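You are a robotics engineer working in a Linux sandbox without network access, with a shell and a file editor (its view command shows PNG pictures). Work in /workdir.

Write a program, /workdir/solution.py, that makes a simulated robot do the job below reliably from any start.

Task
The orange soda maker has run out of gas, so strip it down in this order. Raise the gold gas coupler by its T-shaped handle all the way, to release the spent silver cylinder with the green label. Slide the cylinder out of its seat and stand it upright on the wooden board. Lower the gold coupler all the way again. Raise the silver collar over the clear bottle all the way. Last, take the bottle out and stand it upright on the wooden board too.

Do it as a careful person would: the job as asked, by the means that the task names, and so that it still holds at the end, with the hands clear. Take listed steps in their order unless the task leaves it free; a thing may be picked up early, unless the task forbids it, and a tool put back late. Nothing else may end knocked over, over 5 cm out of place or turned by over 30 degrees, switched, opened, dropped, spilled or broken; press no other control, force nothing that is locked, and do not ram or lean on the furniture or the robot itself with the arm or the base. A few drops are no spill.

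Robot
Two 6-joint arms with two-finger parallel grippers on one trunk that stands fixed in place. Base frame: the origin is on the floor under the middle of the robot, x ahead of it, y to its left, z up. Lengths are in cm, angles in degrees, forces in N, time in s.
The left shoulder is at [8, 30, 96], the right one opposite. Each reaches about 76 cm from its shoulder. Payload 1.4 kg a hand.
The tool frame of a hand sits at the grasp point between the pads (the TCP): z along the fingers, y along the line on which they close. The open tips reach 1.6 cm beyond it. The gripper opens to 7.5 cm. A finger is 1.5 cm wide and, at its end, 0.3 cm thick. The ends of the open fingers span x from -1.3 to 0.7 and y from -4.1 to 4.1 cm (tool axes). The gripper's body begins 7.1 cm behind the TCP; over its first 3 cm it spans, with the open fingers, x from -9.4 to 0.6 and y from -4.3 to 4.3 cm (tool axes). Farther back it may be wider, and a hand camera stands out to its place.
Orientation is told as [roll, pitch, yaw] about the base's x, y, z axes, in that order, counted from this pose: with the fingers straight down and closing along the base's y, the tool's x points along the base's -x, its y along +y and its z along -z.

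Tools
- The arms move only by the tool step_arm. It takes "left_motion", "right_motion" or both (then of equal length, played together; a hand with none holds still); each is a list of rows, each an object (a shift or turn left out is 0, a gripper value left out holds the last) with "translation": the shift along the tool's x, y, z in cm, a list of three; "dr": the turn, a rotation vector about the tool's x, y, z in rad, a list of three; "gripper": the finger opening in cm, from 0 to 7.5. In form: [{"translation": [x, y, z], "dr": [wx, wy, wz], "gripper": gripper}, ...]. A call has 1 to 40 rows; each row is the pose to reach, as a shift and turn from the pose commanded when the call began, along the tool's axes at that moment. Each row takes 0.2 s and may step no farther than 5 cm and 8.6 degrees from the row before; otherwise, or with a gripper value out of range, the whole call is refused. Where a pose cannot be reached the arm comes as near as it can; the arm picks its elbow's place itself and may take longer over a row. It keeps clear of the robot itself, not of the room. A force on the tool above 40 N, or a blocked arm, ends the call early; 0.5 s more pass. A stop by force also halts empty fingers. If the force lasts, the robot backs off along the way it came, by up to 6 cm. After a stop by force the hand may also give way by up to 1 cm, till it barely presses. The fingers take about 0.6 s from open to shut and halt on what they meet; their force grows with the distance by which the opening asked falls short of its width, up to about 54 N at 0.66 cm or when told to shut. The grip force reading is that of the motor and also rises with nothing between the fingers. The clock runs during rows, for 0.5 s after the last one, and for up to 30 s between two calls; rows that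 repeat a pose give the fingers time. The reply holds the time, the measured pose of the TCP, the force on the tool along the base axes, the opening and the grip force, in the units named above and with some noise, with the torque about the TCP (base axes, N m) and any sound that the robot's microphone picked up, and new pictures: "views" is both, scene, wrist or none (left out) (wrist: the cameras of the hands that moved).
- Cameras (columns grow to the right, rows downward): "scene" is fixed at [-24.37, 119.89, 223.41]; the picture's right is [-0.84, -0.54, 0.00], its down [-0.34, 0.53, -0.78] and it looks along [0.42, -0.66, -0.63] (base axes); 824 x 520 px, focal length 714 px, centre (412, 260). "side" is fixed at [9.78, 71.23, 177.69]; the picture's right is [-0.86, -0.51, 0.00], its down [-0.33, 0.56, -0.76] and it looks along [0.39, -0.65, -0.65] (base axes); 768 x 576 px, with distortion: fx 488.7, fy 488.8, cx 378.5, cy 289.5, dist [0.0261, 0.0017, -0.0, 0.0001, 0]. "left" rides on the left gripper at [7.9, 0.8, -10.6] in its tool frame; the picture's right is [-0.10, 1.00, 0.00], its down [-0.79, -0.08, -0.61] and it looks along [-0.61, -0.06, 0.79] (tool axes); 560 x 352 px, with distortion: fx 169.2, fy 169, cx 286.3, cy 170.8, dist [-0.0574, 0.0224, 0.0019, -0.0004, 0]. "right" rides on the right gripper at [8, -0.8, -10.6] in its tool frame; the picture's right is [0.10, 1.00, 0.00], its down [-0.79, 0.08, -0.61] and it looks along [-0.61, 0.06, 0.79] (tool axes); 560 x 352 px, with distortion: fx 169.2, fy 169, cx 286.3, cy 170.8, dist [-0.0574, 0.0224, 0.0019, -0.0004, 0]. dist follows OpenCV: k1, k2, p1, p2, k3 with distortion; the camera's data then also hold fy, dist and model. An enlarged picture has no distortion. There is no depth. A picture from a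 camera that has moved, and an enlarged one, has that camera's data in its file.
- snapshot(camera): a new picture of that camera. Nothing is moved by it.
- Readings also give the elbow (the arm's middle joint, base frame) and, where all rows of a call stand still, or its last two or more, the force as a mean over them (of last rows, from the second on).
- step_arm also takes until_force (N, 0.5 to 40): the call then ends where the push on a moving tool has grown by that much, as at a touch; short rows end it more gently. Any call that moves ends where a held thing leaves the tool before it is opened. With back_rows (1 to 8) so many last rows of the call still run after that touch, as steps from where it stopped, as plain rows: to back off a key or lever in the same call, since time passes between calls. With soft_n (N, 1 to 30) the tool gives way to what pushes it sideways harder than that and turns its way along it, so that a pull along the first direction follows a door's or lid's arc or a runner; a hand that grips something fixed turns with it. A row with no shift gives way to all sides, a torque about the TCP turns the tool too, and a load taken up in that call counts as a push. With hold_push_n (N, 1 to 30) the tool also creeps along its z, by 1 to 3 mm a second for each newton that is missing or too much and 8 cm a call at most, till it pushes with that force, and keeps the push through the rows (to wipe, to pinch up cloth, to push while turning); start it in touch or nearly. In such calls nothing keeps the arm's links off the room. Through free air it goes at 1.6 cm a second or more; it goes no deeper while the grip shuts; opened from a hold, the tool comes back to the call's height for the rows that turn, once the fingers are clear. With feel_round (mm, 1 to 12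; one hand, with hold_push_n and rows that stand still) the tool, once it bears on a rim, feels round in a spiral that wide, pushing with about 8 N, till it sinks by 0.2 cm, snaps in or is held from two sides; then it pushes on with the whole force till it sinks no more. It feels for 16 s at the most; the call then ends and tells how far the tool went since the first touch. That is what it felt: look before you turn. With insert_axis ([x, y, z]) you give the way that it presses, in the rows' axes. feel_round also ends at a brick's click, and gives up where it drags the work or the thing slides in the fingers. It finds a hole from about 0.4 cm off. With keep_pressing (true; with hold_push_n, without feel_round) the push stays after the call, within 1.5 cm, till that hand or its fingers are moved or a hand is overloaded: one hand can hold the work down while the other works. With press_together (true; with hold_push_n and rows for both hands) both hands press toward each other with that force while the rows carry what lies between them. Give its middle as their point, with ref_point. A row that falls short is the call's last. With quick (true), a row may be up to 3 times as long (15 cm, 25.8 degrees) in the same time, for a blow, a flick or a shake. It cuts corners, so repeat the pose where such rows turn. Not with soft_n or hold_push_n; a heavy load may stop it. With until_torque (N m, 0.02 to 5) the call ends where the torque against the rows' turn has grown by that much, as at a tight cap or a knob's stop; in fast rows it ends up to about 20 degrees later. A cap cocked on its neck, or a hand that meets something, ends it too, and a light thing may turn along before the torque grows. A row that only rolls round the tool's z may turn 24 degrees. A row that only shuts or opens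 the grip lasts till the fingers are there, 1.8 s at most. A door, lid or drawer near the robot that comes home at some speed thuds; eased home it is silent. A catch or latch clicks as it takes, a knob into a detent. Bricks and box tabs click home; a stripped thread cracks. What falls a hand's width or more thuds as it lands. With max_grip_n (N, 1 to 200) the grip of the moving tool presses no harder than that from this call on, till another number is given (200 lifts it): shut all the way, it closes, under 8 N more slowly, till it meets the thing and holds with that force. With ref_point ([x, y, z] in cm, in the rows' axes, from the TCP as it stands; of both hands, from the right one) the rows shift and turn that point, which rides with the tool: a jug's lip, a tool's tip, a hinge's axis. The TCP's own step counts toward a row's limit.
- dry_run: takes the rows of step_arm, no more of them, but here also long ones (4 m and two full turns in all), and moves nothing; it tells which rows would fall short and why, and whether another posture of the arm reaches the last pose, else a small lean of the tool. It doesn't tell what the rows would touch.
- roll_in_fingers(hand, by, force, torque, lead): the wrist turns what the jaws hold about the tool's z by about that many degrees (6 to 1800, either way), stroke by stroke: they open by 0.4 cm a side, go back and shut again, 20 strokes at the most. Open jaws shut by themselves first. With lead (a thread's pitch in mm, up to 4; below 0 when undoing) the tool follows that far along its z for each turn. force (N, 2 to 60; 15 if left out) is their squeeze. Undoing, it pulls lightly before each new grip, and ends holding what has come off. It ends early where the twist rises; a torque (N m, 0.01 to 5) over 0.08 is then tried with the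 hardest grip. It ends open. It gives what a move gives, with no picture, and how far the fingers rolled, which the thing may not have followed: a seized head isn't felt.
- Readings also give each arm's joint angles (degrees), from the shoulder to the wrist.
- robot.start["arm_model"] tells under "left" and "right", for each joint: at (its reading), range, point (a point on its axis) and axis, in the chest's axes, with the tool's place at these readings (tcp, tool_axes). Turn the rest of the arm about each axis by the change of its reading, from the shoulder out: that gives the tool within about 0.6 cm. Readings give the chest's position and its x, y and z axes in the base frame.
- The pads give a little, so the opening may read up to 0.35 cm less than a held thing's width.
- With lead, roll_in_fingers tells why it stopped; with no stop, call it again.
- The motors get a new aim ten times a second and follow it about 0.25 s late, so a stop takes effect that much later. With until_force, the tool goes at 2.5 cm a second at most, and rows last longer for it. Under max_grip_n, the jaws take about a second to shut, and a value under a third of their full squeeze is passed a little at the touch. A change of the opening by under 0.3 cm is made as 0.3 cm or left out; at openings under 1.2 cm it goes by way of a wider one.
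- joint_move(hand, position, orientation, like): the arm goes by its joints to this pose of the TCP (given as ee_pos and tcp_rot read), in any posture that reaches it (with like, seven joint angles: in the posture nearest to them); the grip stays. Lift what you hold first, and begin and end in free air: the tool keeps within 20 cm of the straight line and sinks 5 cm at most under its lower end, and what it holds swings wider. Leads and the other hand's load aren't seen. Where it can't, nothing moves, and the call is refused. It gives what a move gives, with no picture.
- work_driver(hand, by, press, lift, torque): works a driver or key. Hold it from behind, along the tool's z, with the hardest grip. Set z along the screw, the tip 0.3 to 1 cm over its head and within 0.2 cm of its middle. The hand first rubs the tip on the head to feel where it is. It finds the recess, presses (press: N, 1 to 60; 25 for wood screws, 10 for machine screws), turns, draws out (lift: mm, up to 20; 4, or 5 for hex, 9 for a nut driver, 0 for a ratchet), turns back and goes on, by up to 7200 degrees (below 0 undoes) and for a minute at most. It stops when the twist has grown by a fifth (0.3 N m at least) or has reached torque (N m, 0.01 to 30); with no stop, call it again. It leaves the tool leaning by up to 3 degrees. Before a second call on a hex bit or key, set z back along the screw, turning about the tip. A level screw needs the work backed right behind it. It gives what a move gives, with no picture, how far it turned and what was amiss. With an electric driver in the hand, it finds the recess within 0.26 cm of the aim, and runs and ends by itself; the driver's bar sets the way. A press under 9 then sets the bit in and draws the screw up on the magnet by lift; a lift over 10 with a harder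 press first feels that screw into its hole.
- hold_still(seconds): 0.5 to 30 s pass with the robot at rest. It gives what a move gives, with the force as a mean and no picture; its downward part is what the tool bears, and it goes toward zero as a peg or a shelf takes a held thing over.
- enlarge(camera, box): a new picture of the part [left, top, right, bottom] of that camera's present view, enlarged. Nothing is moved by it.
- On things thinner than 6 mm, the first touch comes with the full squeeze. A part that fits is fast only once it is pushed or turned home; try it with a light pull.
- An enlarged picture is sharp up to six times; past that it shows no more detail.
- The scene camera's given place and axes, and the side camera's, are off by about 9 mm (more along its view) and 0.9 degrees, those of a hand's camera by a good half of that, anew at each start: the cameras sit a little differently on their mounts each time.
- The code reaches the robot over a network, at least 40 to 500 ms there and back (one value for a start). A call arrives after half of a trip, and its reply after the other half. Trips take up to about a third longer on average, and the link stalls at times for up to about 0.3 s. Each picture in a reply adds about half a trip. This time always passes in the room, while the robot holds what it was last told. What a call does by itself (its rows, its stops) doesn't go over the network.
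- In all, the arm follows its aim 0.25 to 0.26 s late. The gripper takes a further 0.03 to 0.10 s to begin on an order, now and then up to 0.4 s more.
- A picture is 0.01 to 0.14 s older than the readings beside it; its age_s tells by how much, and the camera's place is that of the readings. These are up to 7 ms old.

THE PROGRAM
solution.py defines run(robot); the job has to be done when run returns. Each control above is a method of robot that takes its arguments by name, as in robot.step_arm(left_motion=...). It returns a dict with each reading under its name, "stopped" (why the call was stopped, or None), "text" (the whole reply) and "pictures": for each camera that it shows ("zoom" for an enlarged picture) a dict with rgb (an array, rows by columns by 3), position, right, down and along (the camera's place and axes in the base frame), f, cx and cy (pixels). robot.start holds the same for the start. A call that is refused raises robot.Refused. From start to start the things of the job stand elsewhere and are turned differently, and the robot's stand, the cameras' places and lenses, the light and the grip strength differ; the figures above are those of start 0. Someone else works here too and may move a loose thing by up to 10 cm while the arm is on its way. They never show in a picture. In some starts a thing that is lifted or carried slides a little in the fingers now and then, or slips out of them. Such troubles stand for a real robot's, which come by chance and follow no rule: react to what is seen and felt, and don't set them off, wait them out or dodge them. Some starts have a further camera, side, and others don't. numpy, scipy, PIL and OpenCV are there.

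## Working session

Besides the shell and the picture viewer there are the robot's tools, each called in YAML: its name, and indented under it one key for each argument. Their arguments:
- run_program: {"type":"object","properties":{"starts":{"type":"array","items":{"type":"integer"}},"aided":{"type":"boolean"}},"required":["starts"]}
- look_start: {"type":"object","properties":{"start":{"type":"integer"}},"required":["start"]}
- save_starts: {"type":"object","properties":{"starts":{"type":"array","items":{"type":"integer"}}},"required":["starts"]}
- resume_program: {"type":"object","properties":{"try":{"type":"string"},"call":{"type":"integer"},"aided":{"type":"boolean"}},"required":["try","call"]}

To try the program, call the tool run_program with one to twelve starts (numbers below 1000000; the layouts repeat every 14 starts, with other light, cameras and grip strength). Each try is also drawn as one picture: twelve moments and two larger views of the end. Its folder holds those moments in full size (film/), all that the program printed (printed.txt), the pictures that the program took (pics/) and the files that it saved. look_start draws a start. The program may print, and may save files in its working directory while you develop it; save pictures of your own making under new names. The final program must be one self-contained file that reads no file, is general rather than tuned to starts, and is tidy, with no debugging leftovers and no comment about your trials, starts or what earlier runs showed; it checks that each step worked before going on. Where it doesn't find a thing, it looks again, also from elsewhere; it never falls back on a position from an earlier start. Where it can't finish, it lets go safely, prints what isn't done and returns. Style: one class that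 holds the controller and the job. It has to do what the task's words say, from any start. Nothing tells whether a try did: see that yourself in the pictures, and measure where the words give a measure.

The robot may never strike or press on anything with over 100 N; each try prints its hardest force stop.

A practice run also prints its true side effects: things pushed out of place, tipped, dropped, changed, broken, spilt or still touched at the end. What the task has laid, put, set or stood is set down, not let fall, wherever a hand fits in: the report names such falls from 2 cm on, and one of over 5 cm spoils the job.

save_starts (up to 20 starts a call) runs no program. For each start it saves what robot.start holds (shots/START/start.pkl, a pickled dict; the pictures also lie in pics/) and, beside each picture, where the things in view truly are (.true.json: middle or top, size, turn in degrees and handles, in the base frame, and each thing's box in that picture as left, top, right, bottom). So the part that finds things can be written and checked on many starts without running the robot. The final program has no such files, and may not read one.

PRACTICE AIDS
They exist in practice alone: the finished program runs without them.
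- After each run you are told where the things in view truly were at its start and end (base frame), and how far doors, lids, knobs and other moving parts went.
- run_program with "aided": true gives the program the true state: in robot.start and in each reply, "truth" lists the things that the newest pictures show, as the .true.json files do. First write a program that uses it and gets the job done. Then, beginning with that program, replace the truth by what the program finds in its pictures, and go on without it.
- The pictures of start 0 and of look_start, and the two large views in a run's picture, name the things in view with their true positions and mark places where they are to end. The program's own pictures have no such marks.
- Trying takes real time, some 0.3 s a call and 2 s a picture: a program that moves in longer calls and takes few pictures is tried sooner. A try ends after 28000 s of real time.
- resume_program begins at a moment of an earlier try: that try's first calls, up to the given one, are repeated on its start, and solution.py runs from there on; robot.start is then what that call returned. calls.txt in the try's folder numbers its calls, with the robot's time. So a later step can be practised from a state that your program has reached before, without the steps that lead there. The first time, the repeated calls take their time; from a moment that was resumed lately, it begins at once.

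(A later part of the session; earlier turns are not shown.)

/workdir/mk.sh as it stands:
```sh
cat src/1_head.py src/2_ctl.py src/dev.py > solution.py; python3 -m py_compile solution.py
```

run_program:
  starts: [2009,2010,2011,2012,2013,2014,2015,2016,2017,2018,2019,2020]

```text
start 2009: the program ran to its end; ended at 386 s after 203 calls; force stops 0; side effects: none; picture: runs/059_start2009/film.png
truly, at the start (base frame, cm): gas coupler middle [60.7, -17.5, 121.3], slid to -0.0 (shut 0.0, open 5.2); gas cylinder middle [63.0, -17.5, 106.2], turned 180.0 degrees; wooden board middle [62.2, 28.1, 92.1], turned 179.0 degrees; soda maker collar middle [63.0, -1.6, 116.6], slid to 4.5 (shut 0.0, open 4.5); soda bottle middle [63.0, -2.8, 103.8], turned 180.0 degrees; dish cloth middle [58.2, -53.2, 91.1], its own corners [[48.8, -43.4, 91.1], [48.3, -62.1, 91.1], [67.1, -62.7, 91.1], [67.6, -44.1, 91.1]], 100% lying open; candle drawer middle [70.4, -42.0, 76.9], slid to 0.0 (shut 0.0, open 41.0); ice drawer middle [73.0, -43.0, 95.5], slid to 0.0 (shut 0.0, open 14.0); ice button middle [67.5, -37.0, 113.0], slid to -0.0 (shut 0.0, open 0.2); soda maker middle [63.0, -9.0, 109.5], turned 180.0 degrees; milk jug middle [65.3, 52.1, 96.0], turned -80.0 degrees; cutlery drawer middle [70.7, 23.0, 77.1], slid to 0.0 (shut 0.0, open 41.0)
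truly, at the end (base frame, cm): gas coupler middle [61.6, -17.1, 121.3], slid to -0.0 (shut 0.0, open 5.2); gas cylinder middle [68.4, 29.9, 106.8], turned -156.0 degrees; wooden board middle [62.2, 28.1, 92.1], turned 179.0 degrees; soda maker collar middle [62.5, -1.0, 121.1], slid to 0.01 (shut 0.0, open 4.5); soda bottle middle [54.8, 22.4, 104.4], turned 171.0 degrees
truly, parts that move: gas coupler slides from 0 (shut) to 52 (open) mm: -0 at the start, -0 to 52 on the way, -0 at the end; soda maker collar slides from 0 (shut) to 45 (open) mm: 45 at the start, -0 to 45 on the way, 0.1 at the end; candle drawer slides from 0 (shut) to 410 (open) mm: 0 at the start, 0 to 0 on the way, 0 at the end; ice drawer slides from 0 (shut) to 140 (open) mm: 0 at the start, 0 to 0 on the way, 0 at the end; ice button slides from 0 (shut) to 2 (open) mm: -0 at the start, -0 to -0 on the way, -0 at the end; cutlery drawer slides from 0 (shut) to 410 (open) mm: 0 at the start, 0 to 0 on the way, 0 at the end; fizz button slides from 0 (shut) to 2 (open) mm: -0 at the start, -0 to -0 on the way, -0 at the end; froth button slides from 0 (shut) to 2 (open) mm: -0 at the start, -0 to -0 on the way, -0 at the end
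The soda maker is stripped down.

start 2010: the program ran to its end; ended at 718 s after 357 calls; force stops 4, the hardest at 40 N; side effects: soda maker was pushed out of place; picture: runs/059_start2010/film.png
truly, at the start (base frame, cm): gas coupler middle [60.7, -22.5, 121.3], slid to -0.0 (shut 0.0, open 5.2); gas cylinder middle [63.0, -22.5, 106.2], turned 180.0 degrees; wooden board middle [60.6, 20.7, 92.1], turned -90.0 degrees; soda maker collar middle [63.0, -6.6, 116.6], slid to 4.5 (shut 0.0, open 4.5); soda bottle middle [63.0, -7.8, 103.8], turned 180.0 degrees; milk jug middle [65.3, 47.1, 96.0], turned -80.0 degrees; dish cloth middle [58.2, -58.2, 91.1], its own corners [[48.8, -48.4, 91.1], [48.3, -67.1, 91.1], [67.1, -67.7, 91.1], [67.6, -49.1, 91.1]], 100% lying open; cutlery drawer middle [70.7, 18.0, 77.1], slid to 0.0 (shut 0.0, open 41.0); soda maker middle [63.0, -14.0, 109.5], turned 180.0 degrees; candle drawer middle [70.4, -47.0, 76.9], slid to 0.0 (shut 0.0, open 41.0); ice drawer middle [73.0, -48.0, 95.5], slid to 0.0 (shut 0.0, open 14.0); ice button middle [67.5, -42.0, 113.0], slid to -0.0 (shut 0.0, open 0.2); wrapping drawer middle [70.7, 18.0, 61.2], slid to 0.0 (shut 0.0, open 41.0)
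truly, at the end (base frame, cm): gas coupler middle [62.2, -17.5, 121.3], slid to -0.0 (shut 0.0, open 5.2); gas cylinder middle [65.1, 32.0, 106.8], turned -172.0 degrees; wooden board middle [60.5, 21.6, 92.1], turned -89.0 degrees; soda maker collar middle [64.6, -1.6, 121.1], slid to 0.01 (shut 0.0, open 4.5); soda bottle middle [57.9, 15.7, 104.4], turned 173.0 degrees
truly, parts that move: gas coupler slides from 0 (shut) to 52 (open) mm: -0 at the start, -0 to 52 on the way, -0 at the end; soda maker collar slides from 0 (shut) to 45 (open) mm: 45 at the start, -0 to 45 on the way, 0.1 at the end; cutlery drawer slides from 0 (shut) to 410 (open) mm: 0 at the start, 0 to 0 on the way, 0 at the end; candle drawer slides from 0 (shut) to 410 (open) mm: 0 at the start, 0 to 0 on the way, 0 at the end; ice drawer slides from 0 (shut) to 140 (open) mm: 0 at the start, 0 to 0 on the way, 0 at the end; ice button slides from 0 (shut) to 2 (open) mm: -0 at the start, -0 to -0 on the way, -0 at the end; wrapping drawer slides from 0 (shut) to 410 (open) mm: 0 at the start, 0 to 0 on the way, 0 at the end; fizz button slides from 0 (shut) to 2 (open) mm: -0 at the start, -0 to -0 on the way, -0 at the end
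Setback: stopped in row 16 (left hand): the held thing left the tool; the commanded pose is now the measured one
Setback: the collar stopped short
Setback: the collar stopped short
The soda maker is stripped down.

start 2011: the program ran to its end; ended at 370 s after 197 calls; force stops 0; side effects: none; picture: runs/059_start2011/film.png
truly, at the start (base frame, cm): gas coupler middle [50.7, -17.5, 121.3], slid to -0.0 (shut 0.0, open 5.2); gas cylinder middle [53.0, -17.5, 106.2], turned 180.0 degrees; wooden board middle [52.9, 25.5, 92.1], turned 89.0 degrees; soda maker collar middle [53.0, -1.6, 116.6], slid to 4.5 (shut 0.0, open 4.5); soda bottle middle [53.0, -2.8, 103.8], turned 180.0 degrees; dish cloth middle [48.2, -53.2, 91.1], its own corners [[38.8, -43.4, 91.1], [38.3, -62.1, 91.1], [57.1, -62.7, 91.1], [57.6, -44.1, 91.1]], 100% lying open; cutlery drawer middle [60.7, 23.0, 77.1], slid to 0.0 (shut 0.0, open 41.0); candle drawer middle [60.4, -42.0, 76.9], slid to 0.0 (shut 0.0, open 41.0); milk jug middle [55.3, 52.1, 96.0], turned -80.0 degrees; ice drawer middle [63.0, -43.0, 95.5], slid to 0.0 (shut 0.0, open 14.0); ice button middle [57.5, -37.0, 113.0], slid to -0.0 (shut 0.0, open 0.2); soda maker middle [53.0, -9.0, 109.5], turned 180.0 degrees; wrapping drawer middle [60.7, 23.0, 61.2], slid to 0.0 (shut 0.0, open 41.0); ice maker middle [74.0, -43.0, 104.5], turned -90.0 degrees
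truly, at the end (base frame, cm): gas coupler middle [50.9, -17.4, 121.3], slid to -0.0 (shut 0.0, open 5.2); gas cylinder middle [58.8, 30.0, 106.8], turned -141.0 degrees; wooden board middle [52.9, 25.5, 92.1], turned 89.0 degrees; soda maker collar middle [53.1, -1.5, 121.1], slid to 0.01 (shut 0.0, open 4.5); soda bottle middle [46.9, 15.4, 104.4], turned 166.0 degrees; dish cloth middle [48.2, -53.2, 91.1], its own corners [[38.8, -43.4, 91.1], [38.3, -62.1, 91.1], [57.1, -62.7, 91.1], [57.6, -44.1, 91.1]], 100% lying open; milk jug middle [55.3, 52.1, 96.0], turned -80.0 degrees
truly, parts that move: gas coupler slides from 0 (shut) to 52 (open) mm: -0 at the start, -0 to 52 on the way, -0 at the end; soda maker collar slides from 0 (shut) to 45 (open) mm: 45 at the start, -0 to 45 on the way, 0.1 at the end; cutlery drawer slides from 0 (shut) to 410 (open) mm: 0 at the start, 0 to 0 on the way, 0 at the end; candle drawer slides from 0 (shut) to 410 (open) mm: 0 at the start, 0 to 0 on the way, 0 at the end; ice drawer slides from 0 (shut) to 140 (open) mm: 0 at the start, 0 to 0 on the way, 0 at the end; ice button slides from 0 (shut) to 2 (open) mm: -0 at the start, -0 to -0 on the way, -0 at the end; wrapping drawer slides from 0 (shut) to 410 (open) mm: 0 at the start, 0 to 0 on the way, 0 at the end; fizz button slides from 0 (shut) to 2 (open) mm: -0 at the start, -0 to -0 on the way, -0 at the end
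The soda maker is stripped down.

start 2012: the program ran to its end; ended at 460 s after 248 calls; force stops 0; side effects: none; picture: runs/059_start2012/film.png
truly, at the start (base frame, cm): gas coupler middle [65.7, -12.5, 121.3], slid to -0.0 (shut 0.0, open 5.2); gas cylinder middle [68.0, -12.5, 106.2], turned 180.0 degrees; wooden board middle [64.1, 28.2, 92.1], turned -88.0 degrees; soda maker collar middle [68.0, 3.4, 116.6], slid to 4.5 (shut 0.0, open 4.5); soda bottle middle [68.0, 2.2, 103.8], turned 180.0 degrees; dish cloth middle [63.2, -48.2, 91.1], its own corners [[53.8, -38.4, 91.1], [53.3, -57.1, 91.1], [72.1, -57.7, 91.1], [72.6, -39.1, 91.1]], 100% lying open; cutlery drawer middle [75.7, 28.0, 77.1], slid to 0.0 (shut 0.0, open 41.0); candle drawer middle [75.4, -37.0, 76.9], slid to 0.0 (shut 0.0, open 41.0); ice drawer middle [78.0, -38.0, 95.5], slid to 0.0 (shut 0.0, open 14.0); ice button middle [72.5, -32.0, 113.0], slid to -0.0 (shut 0.0, open 0.2); milk jug middle [70.3, 57.1, 96.0], turned -80.0 degrees; soda maker middle [68.0, -4.0, 109.5], turned 180.0 degrees
truly, at the end (base frame, cm): gas coupler middle [67.0, -11.2, 121.3], slid to -0.0 (shut 0.0, open 5.2); gas cylinder middle [66.6, 33.3, 106.8], turned -152.0 degrees; wooden board middle [64.1, 28.5, 92.1], turned -88.0 degrees; soda maker collar middle [68.0, 4.9, 121.1], slid to 0.01 (shut 0.0, open 4.5); soda bottle middle [58.3, 20.5, 104.4], turned -179.0 degrees
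truly, parts that move: gas coupler slides from 0 (shut) to 52 (open) mm: -0 at the start, -0 to 52 on the way, -0 at the end; soda maker collar slides from 0 (shut) to 45 (open) mm: 45 at the start, -0 to 45 on the way, 0.1 at the end; cutlery drawer slides from 0 (shut) to 410 (open) mm: 0 at the start, 0 to 0 on the way, 0 at the end; candle drawer slides from 0 (shut) to 410 (open) mm: 0 at the start, 0 to 0 on the way, 0 at the end; ice drawer slides from 0 (shut) to 140 (open) mm: 0 at the start, 0 to 0 on the way, 0 at the end; ice button slides from 0 (shut) to 2 (open) mm: -0 at the start, -0 to -0 on the way, -0 at the end; fizz button slides from 0 (shut) to 2 (open) mm: -0 at the start, -0 to -0 on the way, -0 at the end; froth button slides from 0 (shut) to 2 (open) mm: -0 at the start, -0 to -0 on the way, -0 at the end
Setback: stopped in row 14 (right hand): the held thing left the tool; the commanded pose is now the measured one
Setback: stopped in row 3 (right hand): the arm was blocked; the commanded pose is now the measured one
The soda maker is stripped down.

start 2013: the program ran to its end; ended at 417 s after 203 calls; force stops 2, the hardest at 40 N; side effects: none; picture: runs/059_start2013/film.png
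truly, at the start (base frame, cm): gas coupler middle [60.7, -12.5, 121.3], slid to -0.0 (shut 0.0, open 5.2); gas cylinder middle [63.0, -12.5, 106.2], turned 180.0 degrees; wooden board middle [64.9, 28.8, 92.1], turned 94.0 degrees; soda maker collar middle [63.0, 3.4, 116.6], slid to 4.5 (shut 0.0, open 4.5); soda bottle middle [63.0, 2.2, 103.8], turned 180.0 degrees; dish cloth middle [58.2, -48.2, 91.1], its own corners [[48.8, -38.4, 91.1], [48.3, -57.1, 91.1], [67.1, -57.7, 91.1], [67.6, -39.1, 91.1]], 100% lying open; cutlery drawer middle [70.7, 28.0, 77.1], slid to 0.0 (shut 0.0, open 41.0); candle drawer middle [70.4, -37.0, 76.9], slid to 0.0 (shut 0.0, open 41.0); ice drawer middle [73.0, -38.0, 95.5], slid to 0.0 (shut 0.0, open 14.0); ice button middle [67.5, -32.0, 113.0], slid to -0.0 (shut 0.0, open 0.2); milk jug middle [65.3, 57.1, 96.0], turned -80.0 degrees; soda maker middle [63.0, -4.0, 109.5], turned 180.0 degrees; wrapping drawer middle [70.7, 28.0, 61.2], slid to 0.0 (shut 0.0, open 41.0); ice maker middle [84.0, -38.0, 104.5], turned -90.0 degrees
truly, at the end (base frame, cm): gas coupler middle [59.9, -13.0, 121.3], slid to -0.0 (shut 0.0, open 5.2); gas cylinder middle [67.6, 32.6, 106.8], turned -161.0 degrees; wooden board middle [64.9, 28.8, 92.1], turned 94.0 degrees; soda maker collar middle [63.7, 2.6, 121.1], slid to 0.01 (shut 0.0, open 4.5); soda bottle middle [59.3, 19.9, 104.4], turned 179.0 degrees
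truly, parts that move: gas coupler slides from 0 (shut) to 52 (open) mm: -0 at the start, -0 to 52 on the way, -0 at the end; soda maker collar slides from 0 (shut) to 45 (open) mm: 45 at the start, 0 to 45 on the way, 0.1 at the end; cutlery drawer slides from 0 (shut) to 410 (open) mm: 0 at the start, 0 to 0 on the way, 0 at the end; candle drawer slides from 0 (shut) to 410 (open) mm: 0 at the start, 0 to 0 on the way, 0 at the end; ice drawer slides from 0 (shut) to 140 (open) mm: 0 at the start, 0 to 0 on the way, 0 at the end; ice button slides from 0 (shut) to 2 (open) mm: -0 at the start, -0 to -0 on the way, -0 at the end; wrapping drawer slides from 0 (shut) to 410 (open) mm: 0 at the start, 0 to 0 on the way, 0 at the end; fizz button slides from 0 (shut) to 2 (open) mm: -0 at the start, -0 to -0 on the way, -0 at the end
The soda maker is stripped down.

start 2014: the program ran to its end; ended at 430 s after 206 calls; force stops 0; side effects: none; picture: runs/059_start2014/film.png
truly, at the start (base frame, cm): gas coupler middle [60.7, -17.5, 121.3], slid to -0.0 (shut 0.0, open 5.2); gas cylinder middle [63.0, -17.5, 106.2], turned 180.0 degrees; wooden board middle [61.4, 26.2, 92.1], turned 90.0 degrees; soda maker collar middle [63.0, -1.6, 116.6], slid to 4.5 (shut 0.0, open 4.5); soda bottle middle [63.0, -2.8, 103.8], turned 180.0 degrees; dish cloth middle [58.2, -53.2, 91.1], its own corners [[48.8, -43.4, 91.1], [48.3, -62.1, 91.1], [67.1, -62.7, 91.1], [67.6, -44.1, 91.1]], 100% lying open; cutlery drawer middle [70.7, 23.0, 77.1], slid to 0.0 (shut 0.0, open 41.0); candle drawer middle [70.4, -42.0, 76.9], slid to 0.0 (shut 0.0, open 41.0); milk jug middle [65.3, 52.1, 96.0], turned -80.0 degrees; ice drawer middle [73.0, -43.0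, 95.5], slid to 0.0 (shut 0.0, open 14.0); ice button middle [67.5, -37.0, 113.0], slid to -0.0 (shut 0.0, open 0.2); soda maker middle [63.0, -9.0, 109.5], turned 180.0 degrees; wrapping drawer middle [70.7, 23.0, 61.2], slid to 0.0 (shut 0.0, open 41.0)
truly, at the end (base frame, cm): gas coupler middle [60.3, -17.9, 121.3], slid to -0.0 (shut 0.0, open 5.2); gas cylinder middle [67.0, 29.9, 106.8], turned -151.0 degrees; wooden board middle [61.4, 26.2, 92.1], turned 89.0 degrees; soda maker collar middle [62.7, -2.0, 121.1], slid to 0.01 (shut 0.0, open 4.5); soda bottle middle [55.7, 15.3, 104.4], turned 173.0 degrees
truly, parts that move: gas coupler slides from 0 (shut) to 52 (open) mm: -0 at the start, -0 to 52 on the way, -0 at the end; soda maker collar slides from 0 (shut) to 45 (open) mm: 45 at the start, -0 to 45 on the way, 0.1 at the end; cutlery drawer slides from 0 (shut) to 410 (open) mm: 0 at the start, 0 to 0 on the way, 0 at the end; candle drawer slides from 0 (shut) to 410 (open) mm: 0 at the start, 0 to 0 on the way, 0 at the end; ice drawer slides from 0 (shut) to 140 (open) mm: 0 at the start, 0 to 0 on the way, 0 at the end; ice button slides from 0 (shut) to 2 (open) mm: -0 at the start, -0 to -0 on the way, -0 at the end; wrapping drawer slides from 0 (shut) to 410 (open) mm: 0 at the start, 0 to 0 on the way, 0 at the end; fizz button slides from 0 (shut) to 2 (open) mm: -0 at the start, -0 to -0 on the way, -0 at the end
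The soda maker is stripped down.

start 2015: the program ran to its end; ended at 398 s after 216 calls; force stops 0; side effects: none; picture: runs/059_start2015/film.png
truly, at the start (base frame, cm): gas coupler middle [60.7, -17.5, 121.3], slid to -0.0 (shut 0.0, open 5.2); gas cylinder middle [63.0, -17.5, 106.2], turned 180.0 degrees; wooden board middle [65.1, 24.5, 92.1], turned 99.0 degrees; soda maker collar middle [63.0, -1.6, 116.6], slid to 4.5 (shut 0.0, open 4.5); soda bottle middle [63.0, -2.8, 103.8], turned 180.0 degrees; dish cloth middle [58.2, -53.2, 91.1], its own corners [[48.8, -43.4, 91.1], [48.3, -62.1, 91.1], [67.1, -62.7, 91.1], [67.6, -44.1, 91.1]], 100% lying open; cutlery drawer middle [70.7, 23.0, 77.1], slid to 0.0 (shut 0.0, open 41.0); candle drawer middle [70.4, -42.0, 76.9], slid to 0.0 (shut 0.0, open 41.0); milk jug middle [65.3, 52.1, 96.0], turned -80.0 degrees; ice drawer middle [73.0, -43.0, 95.5], slid to 0.0 (shut 0.0, open 14.0); ice button middle [67.5, -37.0, 113.0], slid to -0.0 (shut 0.0, open 0.2); soda maker middle [63.0, -9.0, 109.5], turned 180.0 degrees; wrapping drawer middle [70.7, 23.0, 61.2], slid to 0.0 (shut 0.0, open 41.0)
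truly, at the end (base frame, cm): gas coupler middle [61.2, -17.1, 121.3], slid to -0.0 (shut 0.0, open 5.2); gas cylinder middle [66.6, 30.6, 106.8], turned -158.0 degrees; wooden board middle [65.1, 24.5, 92.1], turned 99.0 degrees; soda maker collar middle [63.6, -1.2, 121.1], slid to 0.01 (shut 0.0, open 4.5); soda bottle middle [59.6, 16.0, 104.4], turned 174.0 degrees
truly, parts that move: gas coupler slides from 0 (shut) to 52 (open) mm: -0 at the start, -0 to 52 on the way, -0 at the end; soda maker collar slides from 0 (shut) to 45 (open) mm: 45 at the start, 0 to 45 on the way, 0.1 at the end; cutlery drawer slides from 0 (shut) to 410 (open) mm: 0 at the start, 0 to 0 on the way, 0 at the end; candle drawer slides from 0 (shut) to 410 (open) mm: 0 at the start, 0 to 0 on the way, 0 at the end; ice drawer slides from 0 (shut) to 140 (open) mm: 0 at the start, 0 to 0 on the way, 0 at the end; ice button slides from 0 (shut) to 2 (open) mm: -0 at the start, -0 to -0 on the way, -0 at the end; wrapping drawer slides from 0 (shut) to 410 (open) mm: 0 at the start, 0 to 0 on the way, 0 at the end; fizz button slides from 0 (shut) to 2 (open) mm: -0 at the start, -0 to -0 on the way, -0 at the end
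Setback: stopped in row 14 (right hand): the held thing left the tool; the commanded pose is now the measured one
The soda maker is stripped down.

start 2016: the program ran to its end; ended at 427 s after 220 calls; force stops 3, the hardest at 40 N; side effects: none; picture: runs/059_start2016/film.png
truly, at the start (base frame, cm): gas coupler middle [60.7, -12.5, 121.3], slid to -0.0 (shut 0.0, open 5.2); gas cylinder middle [63.0, -12.5, 106.2], turned 180.0 degrees; wooden board middle [61.5, 29.6, 92.1], turned 94.0 degrees; soda maker collar middle [63.0, 3.4, 116.6], slid to 4.5 (shut 0.0, open 4.5); soda bottle middle [63.0, 2.2, 103.8], turned 180.0 degrees; dish cloth middle [58.2, -48.2, 91.1], its own corners [[48.8, -38.4, 91.1], [48.3, -57.1, 91.1], [67.1, -57.7, 91.1], [67.6, -39.1, 91.1]], 100% lying open; cutlery drawer middle [70.7, 28.0, 77.1], slid to 0.0 (shut 0.0, open 41.0); candle drawer middle [70.4, -37.0, 76.9], slid to 0.0 (shut 0.0, open 41.0); ice drawer middle [73.0, -38.0, 95.5], slid to 0.0 (shut 0.0, open 14.0); ice button middle [67.5, -32.0, 113.0], slid to -0.0 (shut 0.0, open 0.2); milk jug middle [65.3, 57.1, 96.0], turned -80.0 degrees; soda maker middle [63.0, -4.0, 109.5], turned 180.0 degrees; wrapping drawer middle [70.7, 28.0, 61.2], slid to 0.0 (shut 0.0, open 41.0); ice maker middle [84.0, -38.0, 104.5], turned -90.0 degrees
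truly, at the end (base frame, cm): gas coupler middle [59.7, -12.5, 121.3], slid to -0.0 (shut 0.0, open 5.2); gas cylinder middle [67.1, 33.7, 106.8], turned -157.0 degrees; wooden board middle [61.5, 29.6, 92.1], turned 94.0 degrees; soda maker collar middle [63.3, 3.2, 121.1], slid to 0.01 (shut 0.0, open 4.5); soda bottle middle [58.2, 21.3, 104.4], turned 178.0 degrees
truly, parts that move: gas coupler slides from 0 (shut) to 52 (open) mm: -0 at the start, -0 to 52 on the way, -0 at the end; soda maker collar slides from 0 (shut) to 45 (open) mm: 45 at the start, 0 to 45 on the way, 0.1 at the end; cutlery drawer slides from 0 (shut) to 410 (open) mm: 0 at the start, 0 to 0 on the way, 0 at the end; candle drawer slides from 0 (shut) to 410 (open) mm: 0 at the start, 0 to 0 on the way, 0 at the end; ice drawer slides from 0 (shut) to 140 (open) mm: 0 at the start, 0 to 0 on the way, 0 at the end; ice button slides from 0 (shut) to 2 (open) mm: -0 at the start, -0 to -0 on the way, -0 at the end; wrapping drawer slides from 0 (shut) to 410 (open) mm: 0 at the start, 0 to 0 on the way, 0 at the end; fizz button slides from 0 (shut) to 2 (open) mm: -0 at the start, -0 to -0 on the way, -0 at the end
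Setback: stopped in row 12 (left hand): the held thing left the tool; the commanded pose is now the measured one
The soda maker is stripped down.

start 2017: the program ran to its end; ended at 411 s after 206 calls; force stops 2, the hardest at 40 N; side effects: none; picture: runs/059_start2017/film.png
truly, at the start (base frame, cm): gas coupler middle [55.7, -17.5, 121.3], slid to -0.0 (shut 0.0, open 5.2); gas cylinder middle [58.0, -17.5, 106.2], turned 180.0 degrees; wooden board middle [56.6, 26.9, 92.1], turned 179.0 degrees; soda maker collar middle [58.0, -1.6, 116.6], slid to 4.5 (shut 0.0, open 4.5); soda bottle middle [58.0, -2.8, 103.8], turned 180.0 degrees; dish cloth middle [53.2, -53.2, 91.1], its own corners [[43.8, -43.4, 91.1], [43.3, -62.1, 91.1], [62.1, -62.7, 91.1], [62.6, -44.1, 91.1]], 100% lying open; cutlery drawer middle [65.7, 23.0, 77.1], slid to 0.0 (shut 0.0, open 41.0); candle drawer middle [65.4, -42.0, 76.9], slid to 0.0 (shut 0.0, open 41.0); ice drawer middle [68.0, -43.0, 95.5], slid to 0.0 (shut 0.0, open 14.0); soda maker middle [58.0, -9.0, 109.5], turned 180.0 degrees; ice button middle [62.5, -37.0, 113.0], slid to -0.0 (shut 0.0, open 0.2); milk jug middle [60.3, 52.1, 96.0], turned -80.0 degrees; wrapping drawer middle [65.7, 23.0, 61.2], slid to 0.0 (shut 0.0, open 41.0)
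truly, at the end (base frame, cm): gas coupler middle [54.8, -18.5, 121.3], slid to -0.0 (shut 0.0, open 5.2); gas cylinder middle [66.4, 28.7, 106.8], turned -155.0 degrees; wooden board middle [56.6, 26.9, 92.1], turned 179.0 degrees; soda maker collar middle [57.8, -2.7, 121.1], slid to 0.01 (shut 0.0, open 4.5); soda bottle middle [51.8, 21.1, 104.4], turned 179.0 degrees; dish cloth middle [53.2, -53.2, 91.1], its own corners [[43.8, -43.4, 91.1], [43.3, -62.1, 91.1], [62.1, -62.7, 91.1], [62.6, -44.1, 91.1]], 100% lying open
truly, parts that move: gas coupler slides from 0 (shut) to 52 (open) mm: -0 at the start, -0 to 52 on the way, -0 at the end; soda maker collar slides from 0 (shut) to 45 (open) mm: 45 at the start, 0 to 45 on the way, 0.1 at the end; cutlery drawer slides from 0 (shut) to 410 (open) mm: 0 at the start, 0 to 0 on the way, 0 at the end; candle drawer slides from 0 (shut) to 410 (open) mm: 0 at the start, 0 to 0 on the way, 0 at the end; ice drawer slides from 0 (shut) to 140 (open) mm: 0 at the start, 0 to 0 on the way, 0 at the end; ice button slides from 0 (shut) to 2 (open) mm: -0 at the start, -0 to -0 on the way, -0 at the end; wrapping drawer slides from 0 (shut) to 410 (open) mm: 0 at the start, 0 to 0 on the way, 0 at the end; fizz button slides from 0 (shut) to 2 (open) mm: -0 at the start, -0 to -0 on the way, -0 at the end
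The soda maker is stripped down.

start 2018: the program ran to its end; ended at 377 s after 206 calls; force stops 1, the hardest at 40 N; side effects: none; picture: runs/059_start2018/film.png
truly, at the start (base frame, cm): gas coupler middle [60.7, -17.5, 121.3], slid to -0.0 (shut 0.0, open 5.2); gas cylinder middle [63.0, -17.5, 106.2], turned 180.0 degrees; wooden board middle [63.0, 23.4, 92.1], turned 2.0 degrees; soda maker collar middle [63.0, -1.6, 116.6], slid to 4.5 (shut 0.0, open 4.5); soda bottle middle [63.0, -2.8, 103.8], turned 180.0 degrees; dish cloth middle [58.2, -53.2, 91.1], its own corners [[48.8, -43.4, 91.1], [48.3, -62.1, 91.1], [67.1, -62.7, 91.1], [67.6, -44.1, 91.1]], 100% lying open; candle drawer middle [70.4, -42.0, 76.9], slid to 0.0 (shut 0.0, open 41.0); ice drawer middle [73.0, -43.0, 95.5], slid to 0.0 (shut 0.0, open 14.0); ice button middle [67.5, -37.0, 113.0], slid to -0.0 (shut 0.0, open 0.2); soda maker middle [63.0, -9.0, 109.5], turned 180.0 degrees; cutlery drawer middle [70.7, 23.0, 77.1], slid to 0.0 (shut 0.0, open 41.0); milk jug middle [65.3, 52.1, 96.0], turned -80.0 degrees
truly, at the end (base frame, cm): gas coupler middle [60.0, -17.9, 121.3], slid to -0.0 (shut 0.0, open 5.2); gas cylinder middle [67.3, 29.0, 106.8], turned -158.0 degrees; wooden board middle [63.0, 23.4, 92.1], turned 1.0 degrees; soda maker collar middle [62.8, -2.1, 121.1], slid to 0.01 (shut 0.0, open 4.5); soda bottle middle [55.1, 18.8, 104.4], turned 176.0 degrees
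truly, parts that move: gas coupler slides from 0 (shut) to 52 (open) mm: -0 at the start, -0 to 52 on the way, -0 at the end; soda maker collar slides from 0 (shut) to 45 (open) mm: 45 at the start, 0 to 45 on the way, 0.1 at the end; candle drawer slides from 0 (shut) to 410 (open) mm: 0 at the start, 0 to 0 on the way, 0 at the end; ice drawer slides from 0 (shut) to 140 (open) mm: 0 at the start, 0 to 0 on the way, 0 at the end; ice button slides from 0 (shut) to 2 (open) mm: -0 at the start, -0 to -0 on the way, -0 at the end; cutlery drawer slides from 0 (shut) to 410 (open) mm: 0 at the start, 0 to 0 on the way, 0 at the end; fizz button slides from 0 (shut) to 2 (open) mm: -0 at the start, -0 to -0 on the way, -0 at the end
The soda maker is stripped down.

start 2019: the program ran to its end; ended at 402 s after 209 calls; force stops 0; side effects: none; picture: runs/059_start2019/film.png
truly, at the start (base frame, cm): gas coupler middle [60.7, -17.5, 121.3], slid to -0.0 (shut 0.0, open 5.2); gas cylinder middle [63.0, -17.5, 106.2], turned 180.0 degrees; wooden board middle [62.1, 24.8, 92.1], turned -180.0 degrees; soda maker collar middle [63.0, -1.6, 116.6], slid to 4.5 (shut 0.0, open 4.5); soda bottle middle [63.0, -2.8, 103.8], turned 180.0 degrees; dish cloth middle [58.2, -53.2, 91.1], its own corners [[48.8, -43.4, 91.1], [48.3, -62.1, 91.1], [67.1, -62.7, 91.1], [67.6, -44.1, 91.1]], 100% lying open; candle drawer middle [70.4, -42.0, 76.9], slid to 0.0 (shut 0.0, open 41.0); ice drawer middle [73.0, -43.0, 95.5], slid to 0.0 (shut 0.0, open 14.0); ice button middle [67.5, -37.0, 113.0], slid to -0.0 (shut 0.0, open 0.2); soda maker middle [63.0, -9.0, 109.5], turned 180.0 degrees; cutlery drawer middle [70.7, 23.0, 77.1], slid to 0.0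 (shut 0.0, open 41.0); milk jug middle [65.3, 52.1, 96.0], turned -80.0 degrees
truly, at the end (base frame, cm): gas coupler middle [61.8, -16.8, 121.3], slid to -0.0 (shut 0.0, open 5.2); gas cylinder middle [68.6, 30.7, 106.8], turned -145.0 degrees; wooden board middle [62.1, 24.8, 92.1], turned -180.0 degrees; soda maker collar middle [63.2, -0.7, 121.1], slid to 0.01 (shut 0.0, open 4.5); soda bottle middle [55.0, 19.3, 104.4], turned 177.0 degrees
truly, parts that move: gas coupler slides from 0 (shut) to 52 (open) mm: -0 at the start, -0 to 52 on the way, -0 at the end; soda maker collar slides from 0 (shut) to 45 (open) mm: 45 at the start, 0 to 45 on the way, 0.1 at the end; candle drawer slides from 0 (shut) to 410 (open) mm: 0 at the start, 0 to 0 on the way, 0 at the end; ice drawer slides from 0 (shut) to 140 (open) mm: 0 at the start, 0 to 0 on the way, 0 at the end; ice button slides from 0 (shut) to 2 (open) mm: -0 at the start, -0 to -0 on the way, -0 at the end; cutlery drawer slides from 0 (shut) to 410 (open) mm: 0 at the start, 0 to 0 on the way, 0 at the end; fizz button slides from 0 (shut) to 2 (open) mm: -0 at the start, -0 to -0 on the way, -0 at the end; froth button slides from 0 (shut) to 2 (open) mm: -0 at the start, -0 to -0 on the way, -0 at the end
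The soda maker is stripped down.

start 2020: the program ran to its end; ended at 441 s after 207 calls; force stops 2, the hardest at 40 N; side effects: none; picture: runs/059_start2020/film.png
truly, at the start (base frame, cm): gas coupler middle [65.7, -12.5, 121.3], slid to -0.0 (shut 0.0, open 5.2); gas cylinder middle [68.0, -12.5, 106.2], turned 180.0 degrees; wooden board middle [67.7, 29.8, 92.1], turned 179.0 degrees; soda maker collar middle [68.0, 3.4, 116.6], slid to 4.5 (shut 0.0, open 4.5); soda bottle middle [68.0, 2.2, 103.8], turned 180.0 degrees; dish cloth middle [63.2, -48.2, 91.1], its own corners [[53.8, -38.4, 91.1], [53.3, -57.1, 91.1], [72.1, -57.7, 91.1], [72.6, -39.1, 91.1]], 100% lying open; cutlery drawer middle [75.7, 28.0, 77.1], slid to 0.0 (shut 0.0, open 41.0); candle drawer middle [75.4, -37.0, 76.9], slid to 0.0 (shut 0.0, open 41.0); ice drawer middle [78.0, -38.0, 95.5], slid to 0.0 (shut 0.0, open 14.0); ice button middle [72.5, -32.0, 113.0], slid to -0.0 (shut 0.0, open 0.2); milk jug middle [70.3, 57.1, 96.0], turned -80.0 degrees; soda maker middle [68.0, -4.0, 109.5], turned 180.0 degrees
truly, at the end (base frame, cm): gas coupler middle [65.5, -11.0, 121.3], slid to -0.0 (shut 0.0, open 5.2); gas cylinder middle [67.8, 34.8, 106.8], turned -160.0 degrees; wooden board middle [67.7, 29.8, 92.1], turned 179.0 degrees; soda maker collar middle [67.3, 5.0, 121.1], slid to 0.01 (shut 0.0, open 4.5); soda bottle middle [58.2, 24.0, 104.4], turned -178.0 degrees
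truly, parts that move: gas coupler slides from 0 (shut) to 52 (open) mm: -0 at the start, -0 to 52 on the way, -0 at the end; soda maker collar slides from 0 (shut) to 45 (open) mm: 45 at the start, -0 to 45 on the way, 0.1 at the end; cutlery drawer slides from 0 (shut) to 410 (open) mm: 0 at the start, 0 to 0 on the way, 0 at the end; candle drawer slides from 0 (shut) to 410 (open) mm: 0 at the start, 0 to 0 on the way, 0 at the end; ice drawer slides from 0 (shut) to 140 (open) mm: 0 at the start, 0 to 0 on the way, 0 at the end; ice button slides from 0 (shut) to 2 (open) mm: -0 at the start, -0 to -0 on the way, -0 at the end; fizz button slides from 0 (shut) to 2 (open) mm: -0 at the start, -0 to -0 on the way, -0 at the end; froth button slides from 0 (shut) to 2 (open) mm: -0 at the start, -0 to -0 on the way, -0 at the end
The soda maker is stripped down.
```

```bash
cd /workdir && cmp solution.py solution_v10_final.py && echo same; ls runs/059_start2010/film; ls runs/059_start2010/pics | grep png | tr '\n' ' '; echo; awk '{printf "%s:%s:%s ", $1,$2,substr($4,1,4)}' runs/059_start2010/calls.txt | cut -c1900-
```

```text
same
00_0s.png
01_19s.png
02_58s.png
03_84s.png
04_109s.png
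05_165s.png
06_217s.png
07_306s.png
08_379s.png
09_476s.png
10_656s.png
11_718s.png
000_left.png 000_right.png 000_scene.png 000_side.png 002_side.png 003_zoom.png 005_scene.png 006_zoom.png 010_left.png 013_left.png 016_left.png 025_right.png 029_right.png 031_right.png 062_right.png 065_zoom.png 066_zoom.png 070_right.png 072_right.png 075_right.png 080_right.png 087_right.png 090_right.png 097_zoom.png 098_zoom.png 103_left.png 105_left.png 110_left.png 119_zoom.png 120_zoom.png 123_left.png 127_left.png 132_left.png 135_zoom.png 136_zoom.png 137_left.png 144_zoom.png 145_zoom.png 148_right.png 152_right.png 154_right.png 170_right.png 173_zoom.png 174_zoom.png 177_right.png 181_right.png 184_right.png 192_left.png 195_left.png 197_left.png 240_zoom.png 241_zoom.png 245_right.png 249_right.png 251_right.png 259_left.png 262_left.png 265_left.png 303_left.png 306_zoom.png 307_zoom.png 311_right.png 314_right.png 317_right.png 324_left.png 327_left.png 329_left.png 353_left.png 356_zoom.png 357_zoom.png 360_left.png 362_left.png 366_left.png 369_zoom.png 370_zoom.png 371_left.png 377_zoom.png 378_zoom.png 381_left.png 384_left.png 386_left.png 391_left.png 396_zoom.png 397_zoom.png 398_left.png 404_zoom.png 405_zoom.png 
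271.8:step 139:272.9:step 140:273.8:step 141:278.7:step 142:278.9:enla 143:279.4:enla 144:284.1:step 145:285.8:step 146:286.7:step 147:287.9:step 148:290.0:step 149:290.9:step 150:292.7:step 151:293.6:step 152:294.4:step 153:295.6:step 154:297.3:step 155:298.2:step 156:299.8:step 157:303.1:step 158:306.2:step 159:307.1:step 160:308.5:step 161:312.2:step 162:313.1:step 163:314.6:step 164:315.4:step 165:316.6:step 166:318.4:step 167:319.4:step 168:322.6:step 169:325.7:step 170:328.7:step 171:331.6:step 172:335.7:step 173:340.3:step 174:343.0:step 175:345.7:step 176:348.4:step 177:350.8:step 178:353.7:step 179:356.4:step 180:359.2:step 181:361.9:step 182:364.8:step 183:367.6:step 184:370.6:step 185:373.3:step 186:376.1:step 187:379.0:step 188:381.8:step 189:384.5:step 190:387.1:step 191:389.7:step 192:390.6:step 193:391.5:step 194:393.0:step 195:395.3:step 196:396.4:step 197:398.7:step 198:404.7:step 199:405.6:join 200:412.7:step 201:413.7:join 202:413.9:enla 203:414.5:enla 204:419.3:step 205:421.1:step 206:422.5:step 207:423.4:step 208:425.1:step 209:427.2:step 210:428.1:step 211:429.7:step 212:430.6:step 213:431.7:step 214:433.4:step 215:434.3:step 216:435.9:step 217:439.2:step 218:442.3:step 219:443.4:step 220:444.3:step 221:445.9:step 222:449.6:step 223:450.4:step 224:451.9:step 225:452.8:step 226:454.1:step 227:455.8:step 228:456.9:step 229:459.6:step 230:462.4:step 231:465.0:step 232:467.7:step 233:470.3:step 234:473.2:step 235:476.1:step 236:478.9:step 237:481.8:step 238:484.7:step 239:487.5:step 240:490.4:step 241:493.2:step 242:496.1:step 243:499.1:step 244:502.0:step 245:504.9:step 246:507.9:step 247:510.8:step 248:513.6:step 249:516.6:step 250:517.6:step 251:518.5:step 252:519.6:step 253:521.9:step 254:523.0:step 255:525.2:step 256:531.1:step 257:532.1:join 258:535.8:step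 259:537.1:step 260:538.0:step 261:544.3:step 262:545.2:join 263:545.5:enla 264:546.0:enla 265:550.6:step 266:552.6:step 267:554.0:step 268:554.9:step 269:556.6:step 270:558.6:step 271:559.5:step 272:561.1:step 273:562.0:step 274:563.1:step 275:564.8:step 276:565.7:step 277:567.3:step 278:570.6:step 279:573.5:step 280:574.4:step 281:576.1:step 282:579.8:step 283:580.7:step 284:582.1:step 285:583.0:step 286:584.2:step 287:585.9:step 288:586.8:step 289:587.7:step 290:588.6:step 291:589.7:step 292:592.5:step 293:595.2:step 294:598.0:step 295:600.7:step 296:603.4:step 297:604.3:step 298:605.2:step 299:606.3:step 300:608.6:step 301:609.7:step 302:612.0:step 303:618.2:step 304:619.1:join 305:622.8:step 306:623.9:step 307:624.8:step 308:631.1:step 309:632.0:join 310:632.2:enla 311:632.7:enla 312:637.4:step 313:640.0:step 314:640.9:step 315:642.4:step 316:643.3:step 317:644.8:step 318:646.5:step 319:647.5:step 320:648.4:step 321:655.7:step 322:655.9:enla 323:656.2:enla 324:657.6:step 325:659.0:step 326:659.9:step 327:661.4:step 328:663.7:step 329:669.4:step 330:669.7:enla 331:670.2:enla 332:675.1:step 333:678.1:step 334:679.0:step 335:680.4:step 336:682.5:step 337:683.4:step 338:685.0:step 339:685.9:step 340:687.3:step 341:689.0:step 342:690.9:step 343:691.8:step 344:694.9:step 345:696.2:step 346:697.6:step 347:703.5:step 348:703.7:enla 349:704.0:enla 350:705.3:step 351:706.8:step 352:707.7:step 353:708.8:step 354:711.0:step 355:716.5:step 356:716.8:enla 357:717.3:enla 
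```

View /workdir/runs/059_start2010/film.png

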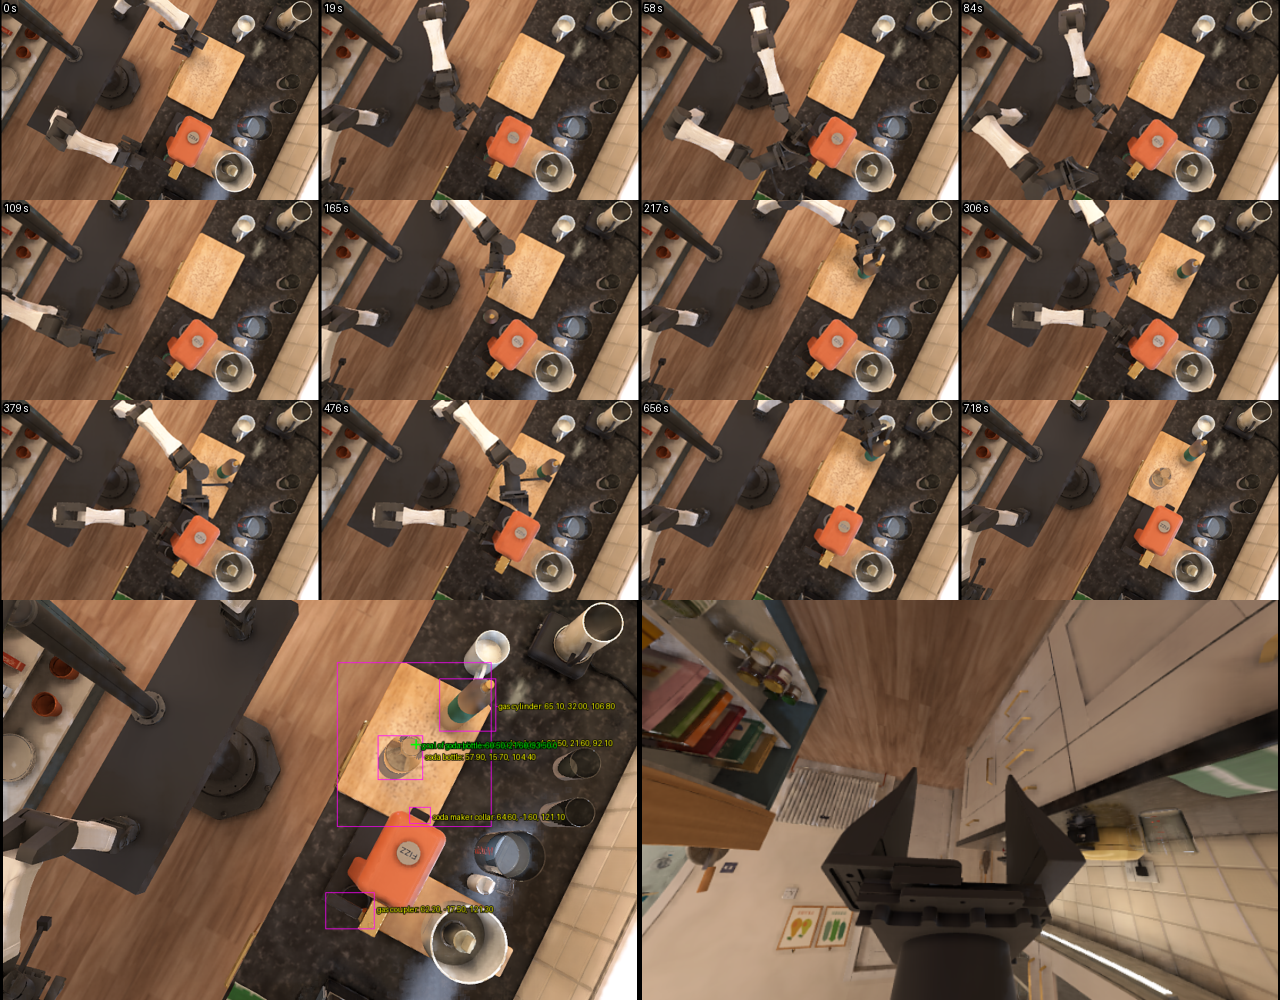

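```bash
cd /workdir && sh mk.sh
```

```text
(no output)
```

run_program:
  starts: [2010,106,1026]
  aided: true

```text
start 2010: the program ran to its end; ended at 570 s after 283 calls; force stops 0; side effects: none; picture: runs/060_start2010/film.png
truly, at the start (base frame, cm): gas coupler middle [60.7, -22.5, 121.3], slid to -0.0 (shut 0.0, open 5.2); gas cylinder middle [63.0, -22.5, 106.2], turned 180.0 degrees; wooden board middle [60.6, 20.7, 92.1], turned -90.0 degrees; soda maker collar middle [63.0, -6.6, 116.6], slid to 4.5 (shut 0.0, open 4.5); soda bottle middle [63.0, -7.8, 103.8], turned 180.0 degrees; milk jug middle [65.3, 47.1, 96.0], turned -80.0 degrees; dish cloth middle [58.2, -58.2, 91.1], its own corners [[48.8, -48.4, 91.1], [48.3, -67.1, 91.1], [67.1, -67.7, 91.1], [67.6, -49.1, 91.1]], 100% lying open; cutlery drawer middle [70.7, 18.0, 77.1], slid to 0.0 (shut 0.0, open 41.0); soda maker middle [63.0, -14.0, 109.5], turned 180.0 degrees; candle drawer middle [70.4, -47.0, 76.9], slid to 0.0 (shut 0.0, open 41.0); ice drawer middle [73.0, -48.0, 95.5], slid to 0.0 (shut 0.0, open 14.0); ice button middle [67.5, -42.0, 113.0], slid to -0.0 (shut 0.0, open 0.2); wrapping drawer middle [70.7, 18.0, 61.2], slid to 0.0 (shut 0.0, open 41.0)
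truly, at the end (base frame, cm): gas coupler middle [62.0, -18.8, 121.3], slid to -0.0 (shut 0.0, open 5.2); gas cylinder middle [66.0, 24.8, 106.8], turned -166.0 degrees; wooden board middle [60.6, 20.8, 92.1], turned -90.0 degrees; soda maker collar middle [64.2, -2.8, 121.1], slid to 0.02 (shut 0.0, open 4.5); soda bottle middle [56.0, 14.0, 104.4], turned 162.0 degrees
truly, parts that move: gas coupler slides from 0 (shut) to 52 (open) mm: -0 at the start, -0 to 52 on the way, -0 at the end; soda maker collar slides from 0 (shut) to 45 (open) mm: 45 at the start, -0 to 45 on the way, 0.2 at the end; cutlery drawer slides from 0 (shut) to 410 (open) mm: 0 at the start, 0 to 0 on the way, 0 at the end; candle drawer slides from 0 (shut) to 410 (open) mm: 0 at the start, 0 to 0 on the way, 0 at the end; ice drawer slides from 0 (shut) to 140 (open) mm: 0 at the start, 0 to 0 on the way, 0 at the end; ice button slides from 0 (shut) to 2 (open) mm: -0 at the start, -0 to -0 on the way, -0 at the end; wrapping drawer slides from 0 (shut) to 410 (open) mm: 0 at the start, 0 to 0 on the way, 0 at the end; fizz button slides from 0 (shut) to 2 (open) mm: -0 at the start, -0 to -0 on the way, -0 at the end
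Setback: the collar stopped short
Setback: stopped in row 6 (left hand): the held thing left the tool; the commanded pose is now the measured one
The soda maker is stripped down.

start 106: the program ran to its end; ended at 457 s after 207 calls; force stops 0; side effects: none; picture: runs/060_start106/film.png
truly, at the start (base frame, cm): gas coupler middle [60.7, -22.5, 121.3], slid to -0.0 (shut 0.0, open 5.2); gas cylinder middle [63.0, -22.5, 106.2], turned 180.0 degrees; wooden board middle [60.6, 20.7, 92.1], turned -90.0 degrees; soda maker collar middle [63.0, -6.6, 116.6], slid to 4.5 (shut 0.0, open 4.5); soda bottle middle [63.0, -7.8, 103.8], turned 180.0 degrees; milk jug middle [65.3, 47.1, 96.0], turned -80.0 degrees; dish cloth middle [58.2, -58.2, 91.1], its own corners [[48.8, -48.4, 91.1], [48.3, -67.1, 91.1], [67.1, -67.7, 91.1], [67.6, -49.1, 91.1]], 100% lying open; cutlery drawer middle [70.7, 18.0, 77.1], slid to 0.0 (shut 0.0, open 41.0); soda maker middle [63.0, -14.0, 109.5], turned 180.0 degrees; candle drawer middle [70.4, -47.0, 76.9], slid to 0.0 (shut 0.0, open 41.0); ice drawer middle [73.0, -48.0, 95.5], slid to 0.0 (shut 0.0, open 14.0); ice button middle [67.5, -42.0, 113.0], slid to -0.0 (shut 0.0, open 0.2); wrapping drawer middle [70.7, 18.0, 61.2], slid to 0.0 (shut 0.0, open 41.0)
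truly, at the end (base frame, cm): gas coupler middle [60.9, -21.0, 121.3], slid to -0.0 (shut 0.0, open 5.2); gas cylinder middle [66.6, 23.7, 106.8], turned -162.0 degrees; wooden board middle [60.6, 20.7, 92.1], turned -90.0 degrees; soda maker collar middle [63.7, -5.1, 121.1], slid to 0.01 (shut 0.0, open 4.5); soda bottle middle [56.9, 12.2, 104.4], turned 173.0 degrees
truly, parts that move: gas coupler slides from 0 (shut) to 52 (open) mm: -0 at the start, -0 to 52 on the way, -0 at the end; soda maker collar slides from 0 (shut) to 45 (open) mm: 45 at the start, -0 to 45 on the way, 0.1 at the end; cutlery drawer slides from 0 (shut) to 410 (open) mm: 0 at the start, 0 to 0 on the way, 0 at the end; candle drawer slides from 0 (shut) to 410 (open) mm: 0 at the start, 0 to 0 on the way, 0 at the end; ice drawer slides from 0 (shut) to 140 (open) mm: 0 at the start, 0 to 0 on the way, 0 at the end; ice button slides from 0 (shut) to 2 (open) mm: -0 at the start, -0 to -0 on the way, -0 at the end; wrapping drawer slides from 0 (shut) to 410 (open) mm: 0 at the start, 0 to 0 on the way, 0 at the end; fizz button slides from 0 (shut) to 2 (open) mm: -0 at the start, -0 to -0 on the way, -0 at the end
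The soda maker is stripped down.

start 1026: the program ran to its end; ended at 688 s after 321 calls; force stops 5, the hardest at 40 N; side effects: none; picture: runs/060_start1026/film.png
truly, at the start (base frame, cm): gas coupler middle [65.7, -12.5, 121.3], slid to -0.0 (shut 0.0, open 5.2); gas cylinder middle [68.0, -12.5, 106.2], turned 180.0 degrees; wooden board middle [67.7, 29.8, 92.1], turned 179.0 degrees; soda maker collar middle [68.0, 3.4, 116.6], slid to 4.5 (shut 0.0, open 4.5); soda bottle middle [68.0, 2.2, 103.8], turned 180.0 degrees; dish cloth middle [63.2, -48.2, 91.1], its own corners [[53.8, -38.4, 91.1], [53.3, -57.1, 91.1], [72.1, -57.7, 91.1], [72.6, -39.1, 91.1]], 100% lying open; cutlery drawer middle [75.7, 28.0, 77.1], slid to 0.0 (shut 0.0, open 41.0); candle drawer middle [75.4, -37.0, 76.9], slid to 0.0 (shut 0.0, open 41.0); ice drawer middle [78.0, -38.0, 95.5], slid to 0.0 (shut 0.0, open 14.0); ice button middle [72.5, -32.0, 113.0], slid to -0.0 (shut 0.0, open 0.2); milk jug middle [70.3, 57.1, 96.0], turned -80.0 degrees; soda maker middle [68.0, -4.0, 109.5], turned 180.0 degrees
truly, at the end (base frame, cm): gas coupler middle [66.0, -10.8, 121.3], slid to -0.0 (shut 0.0, open 5.2); gas cylinder middle [70.6, 33.6, 106.8], turned -160.0 degrees; wooden board middle [67.7, 29.8, 92.1], turned 179.0 degrees; soda maker collar middle [67.2, 5.3, 121.1], slid to 0.01 (shut 0.0, open 4.5); soda bottle middle [59.0, 23.8, 104.5], turned -177.0 degrees
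truly, parts that move: gas coupler slides from 0 (shut) to 52 (open) mm: -0 at the start, -0 to 52 on the way, -0 at the end; soda maker collar slides from 0 (shut) to 45 (open) mm: 45 at the start, -0 to 45 on the way, 0.1 at the end; cutlery drawer slides from 0 (shut) to 410 (open) mm: 0 at the start, 0 to 0 on the way, 0 at the end; candle drawer slides from 0 (shut) to 410 (open) mm: 0 at the start, 0 to 0 on the way, 0 at the end; ice drawer slides from 0 (shut) to 140 (open) mm: 0 at the start, 0 to 0 on the way, 0 at the end; ice button slides from 0 (shut) to 2 (open) mm: -0 at the start, -0 to -0 on the way, -0 at the end; fizz button slides from 0 (shut) to 2 (open) mm: -0 at the start, -0 to -0 on the way, -0 at the end; froth button slides from 0 (shut) to 2 (open) mm: -0 at the start, -0 to -0 on the way, -0 at the end
Setback: the collar stopped short
Setback: the collar stopped short
The soda maker is stripped down.
```

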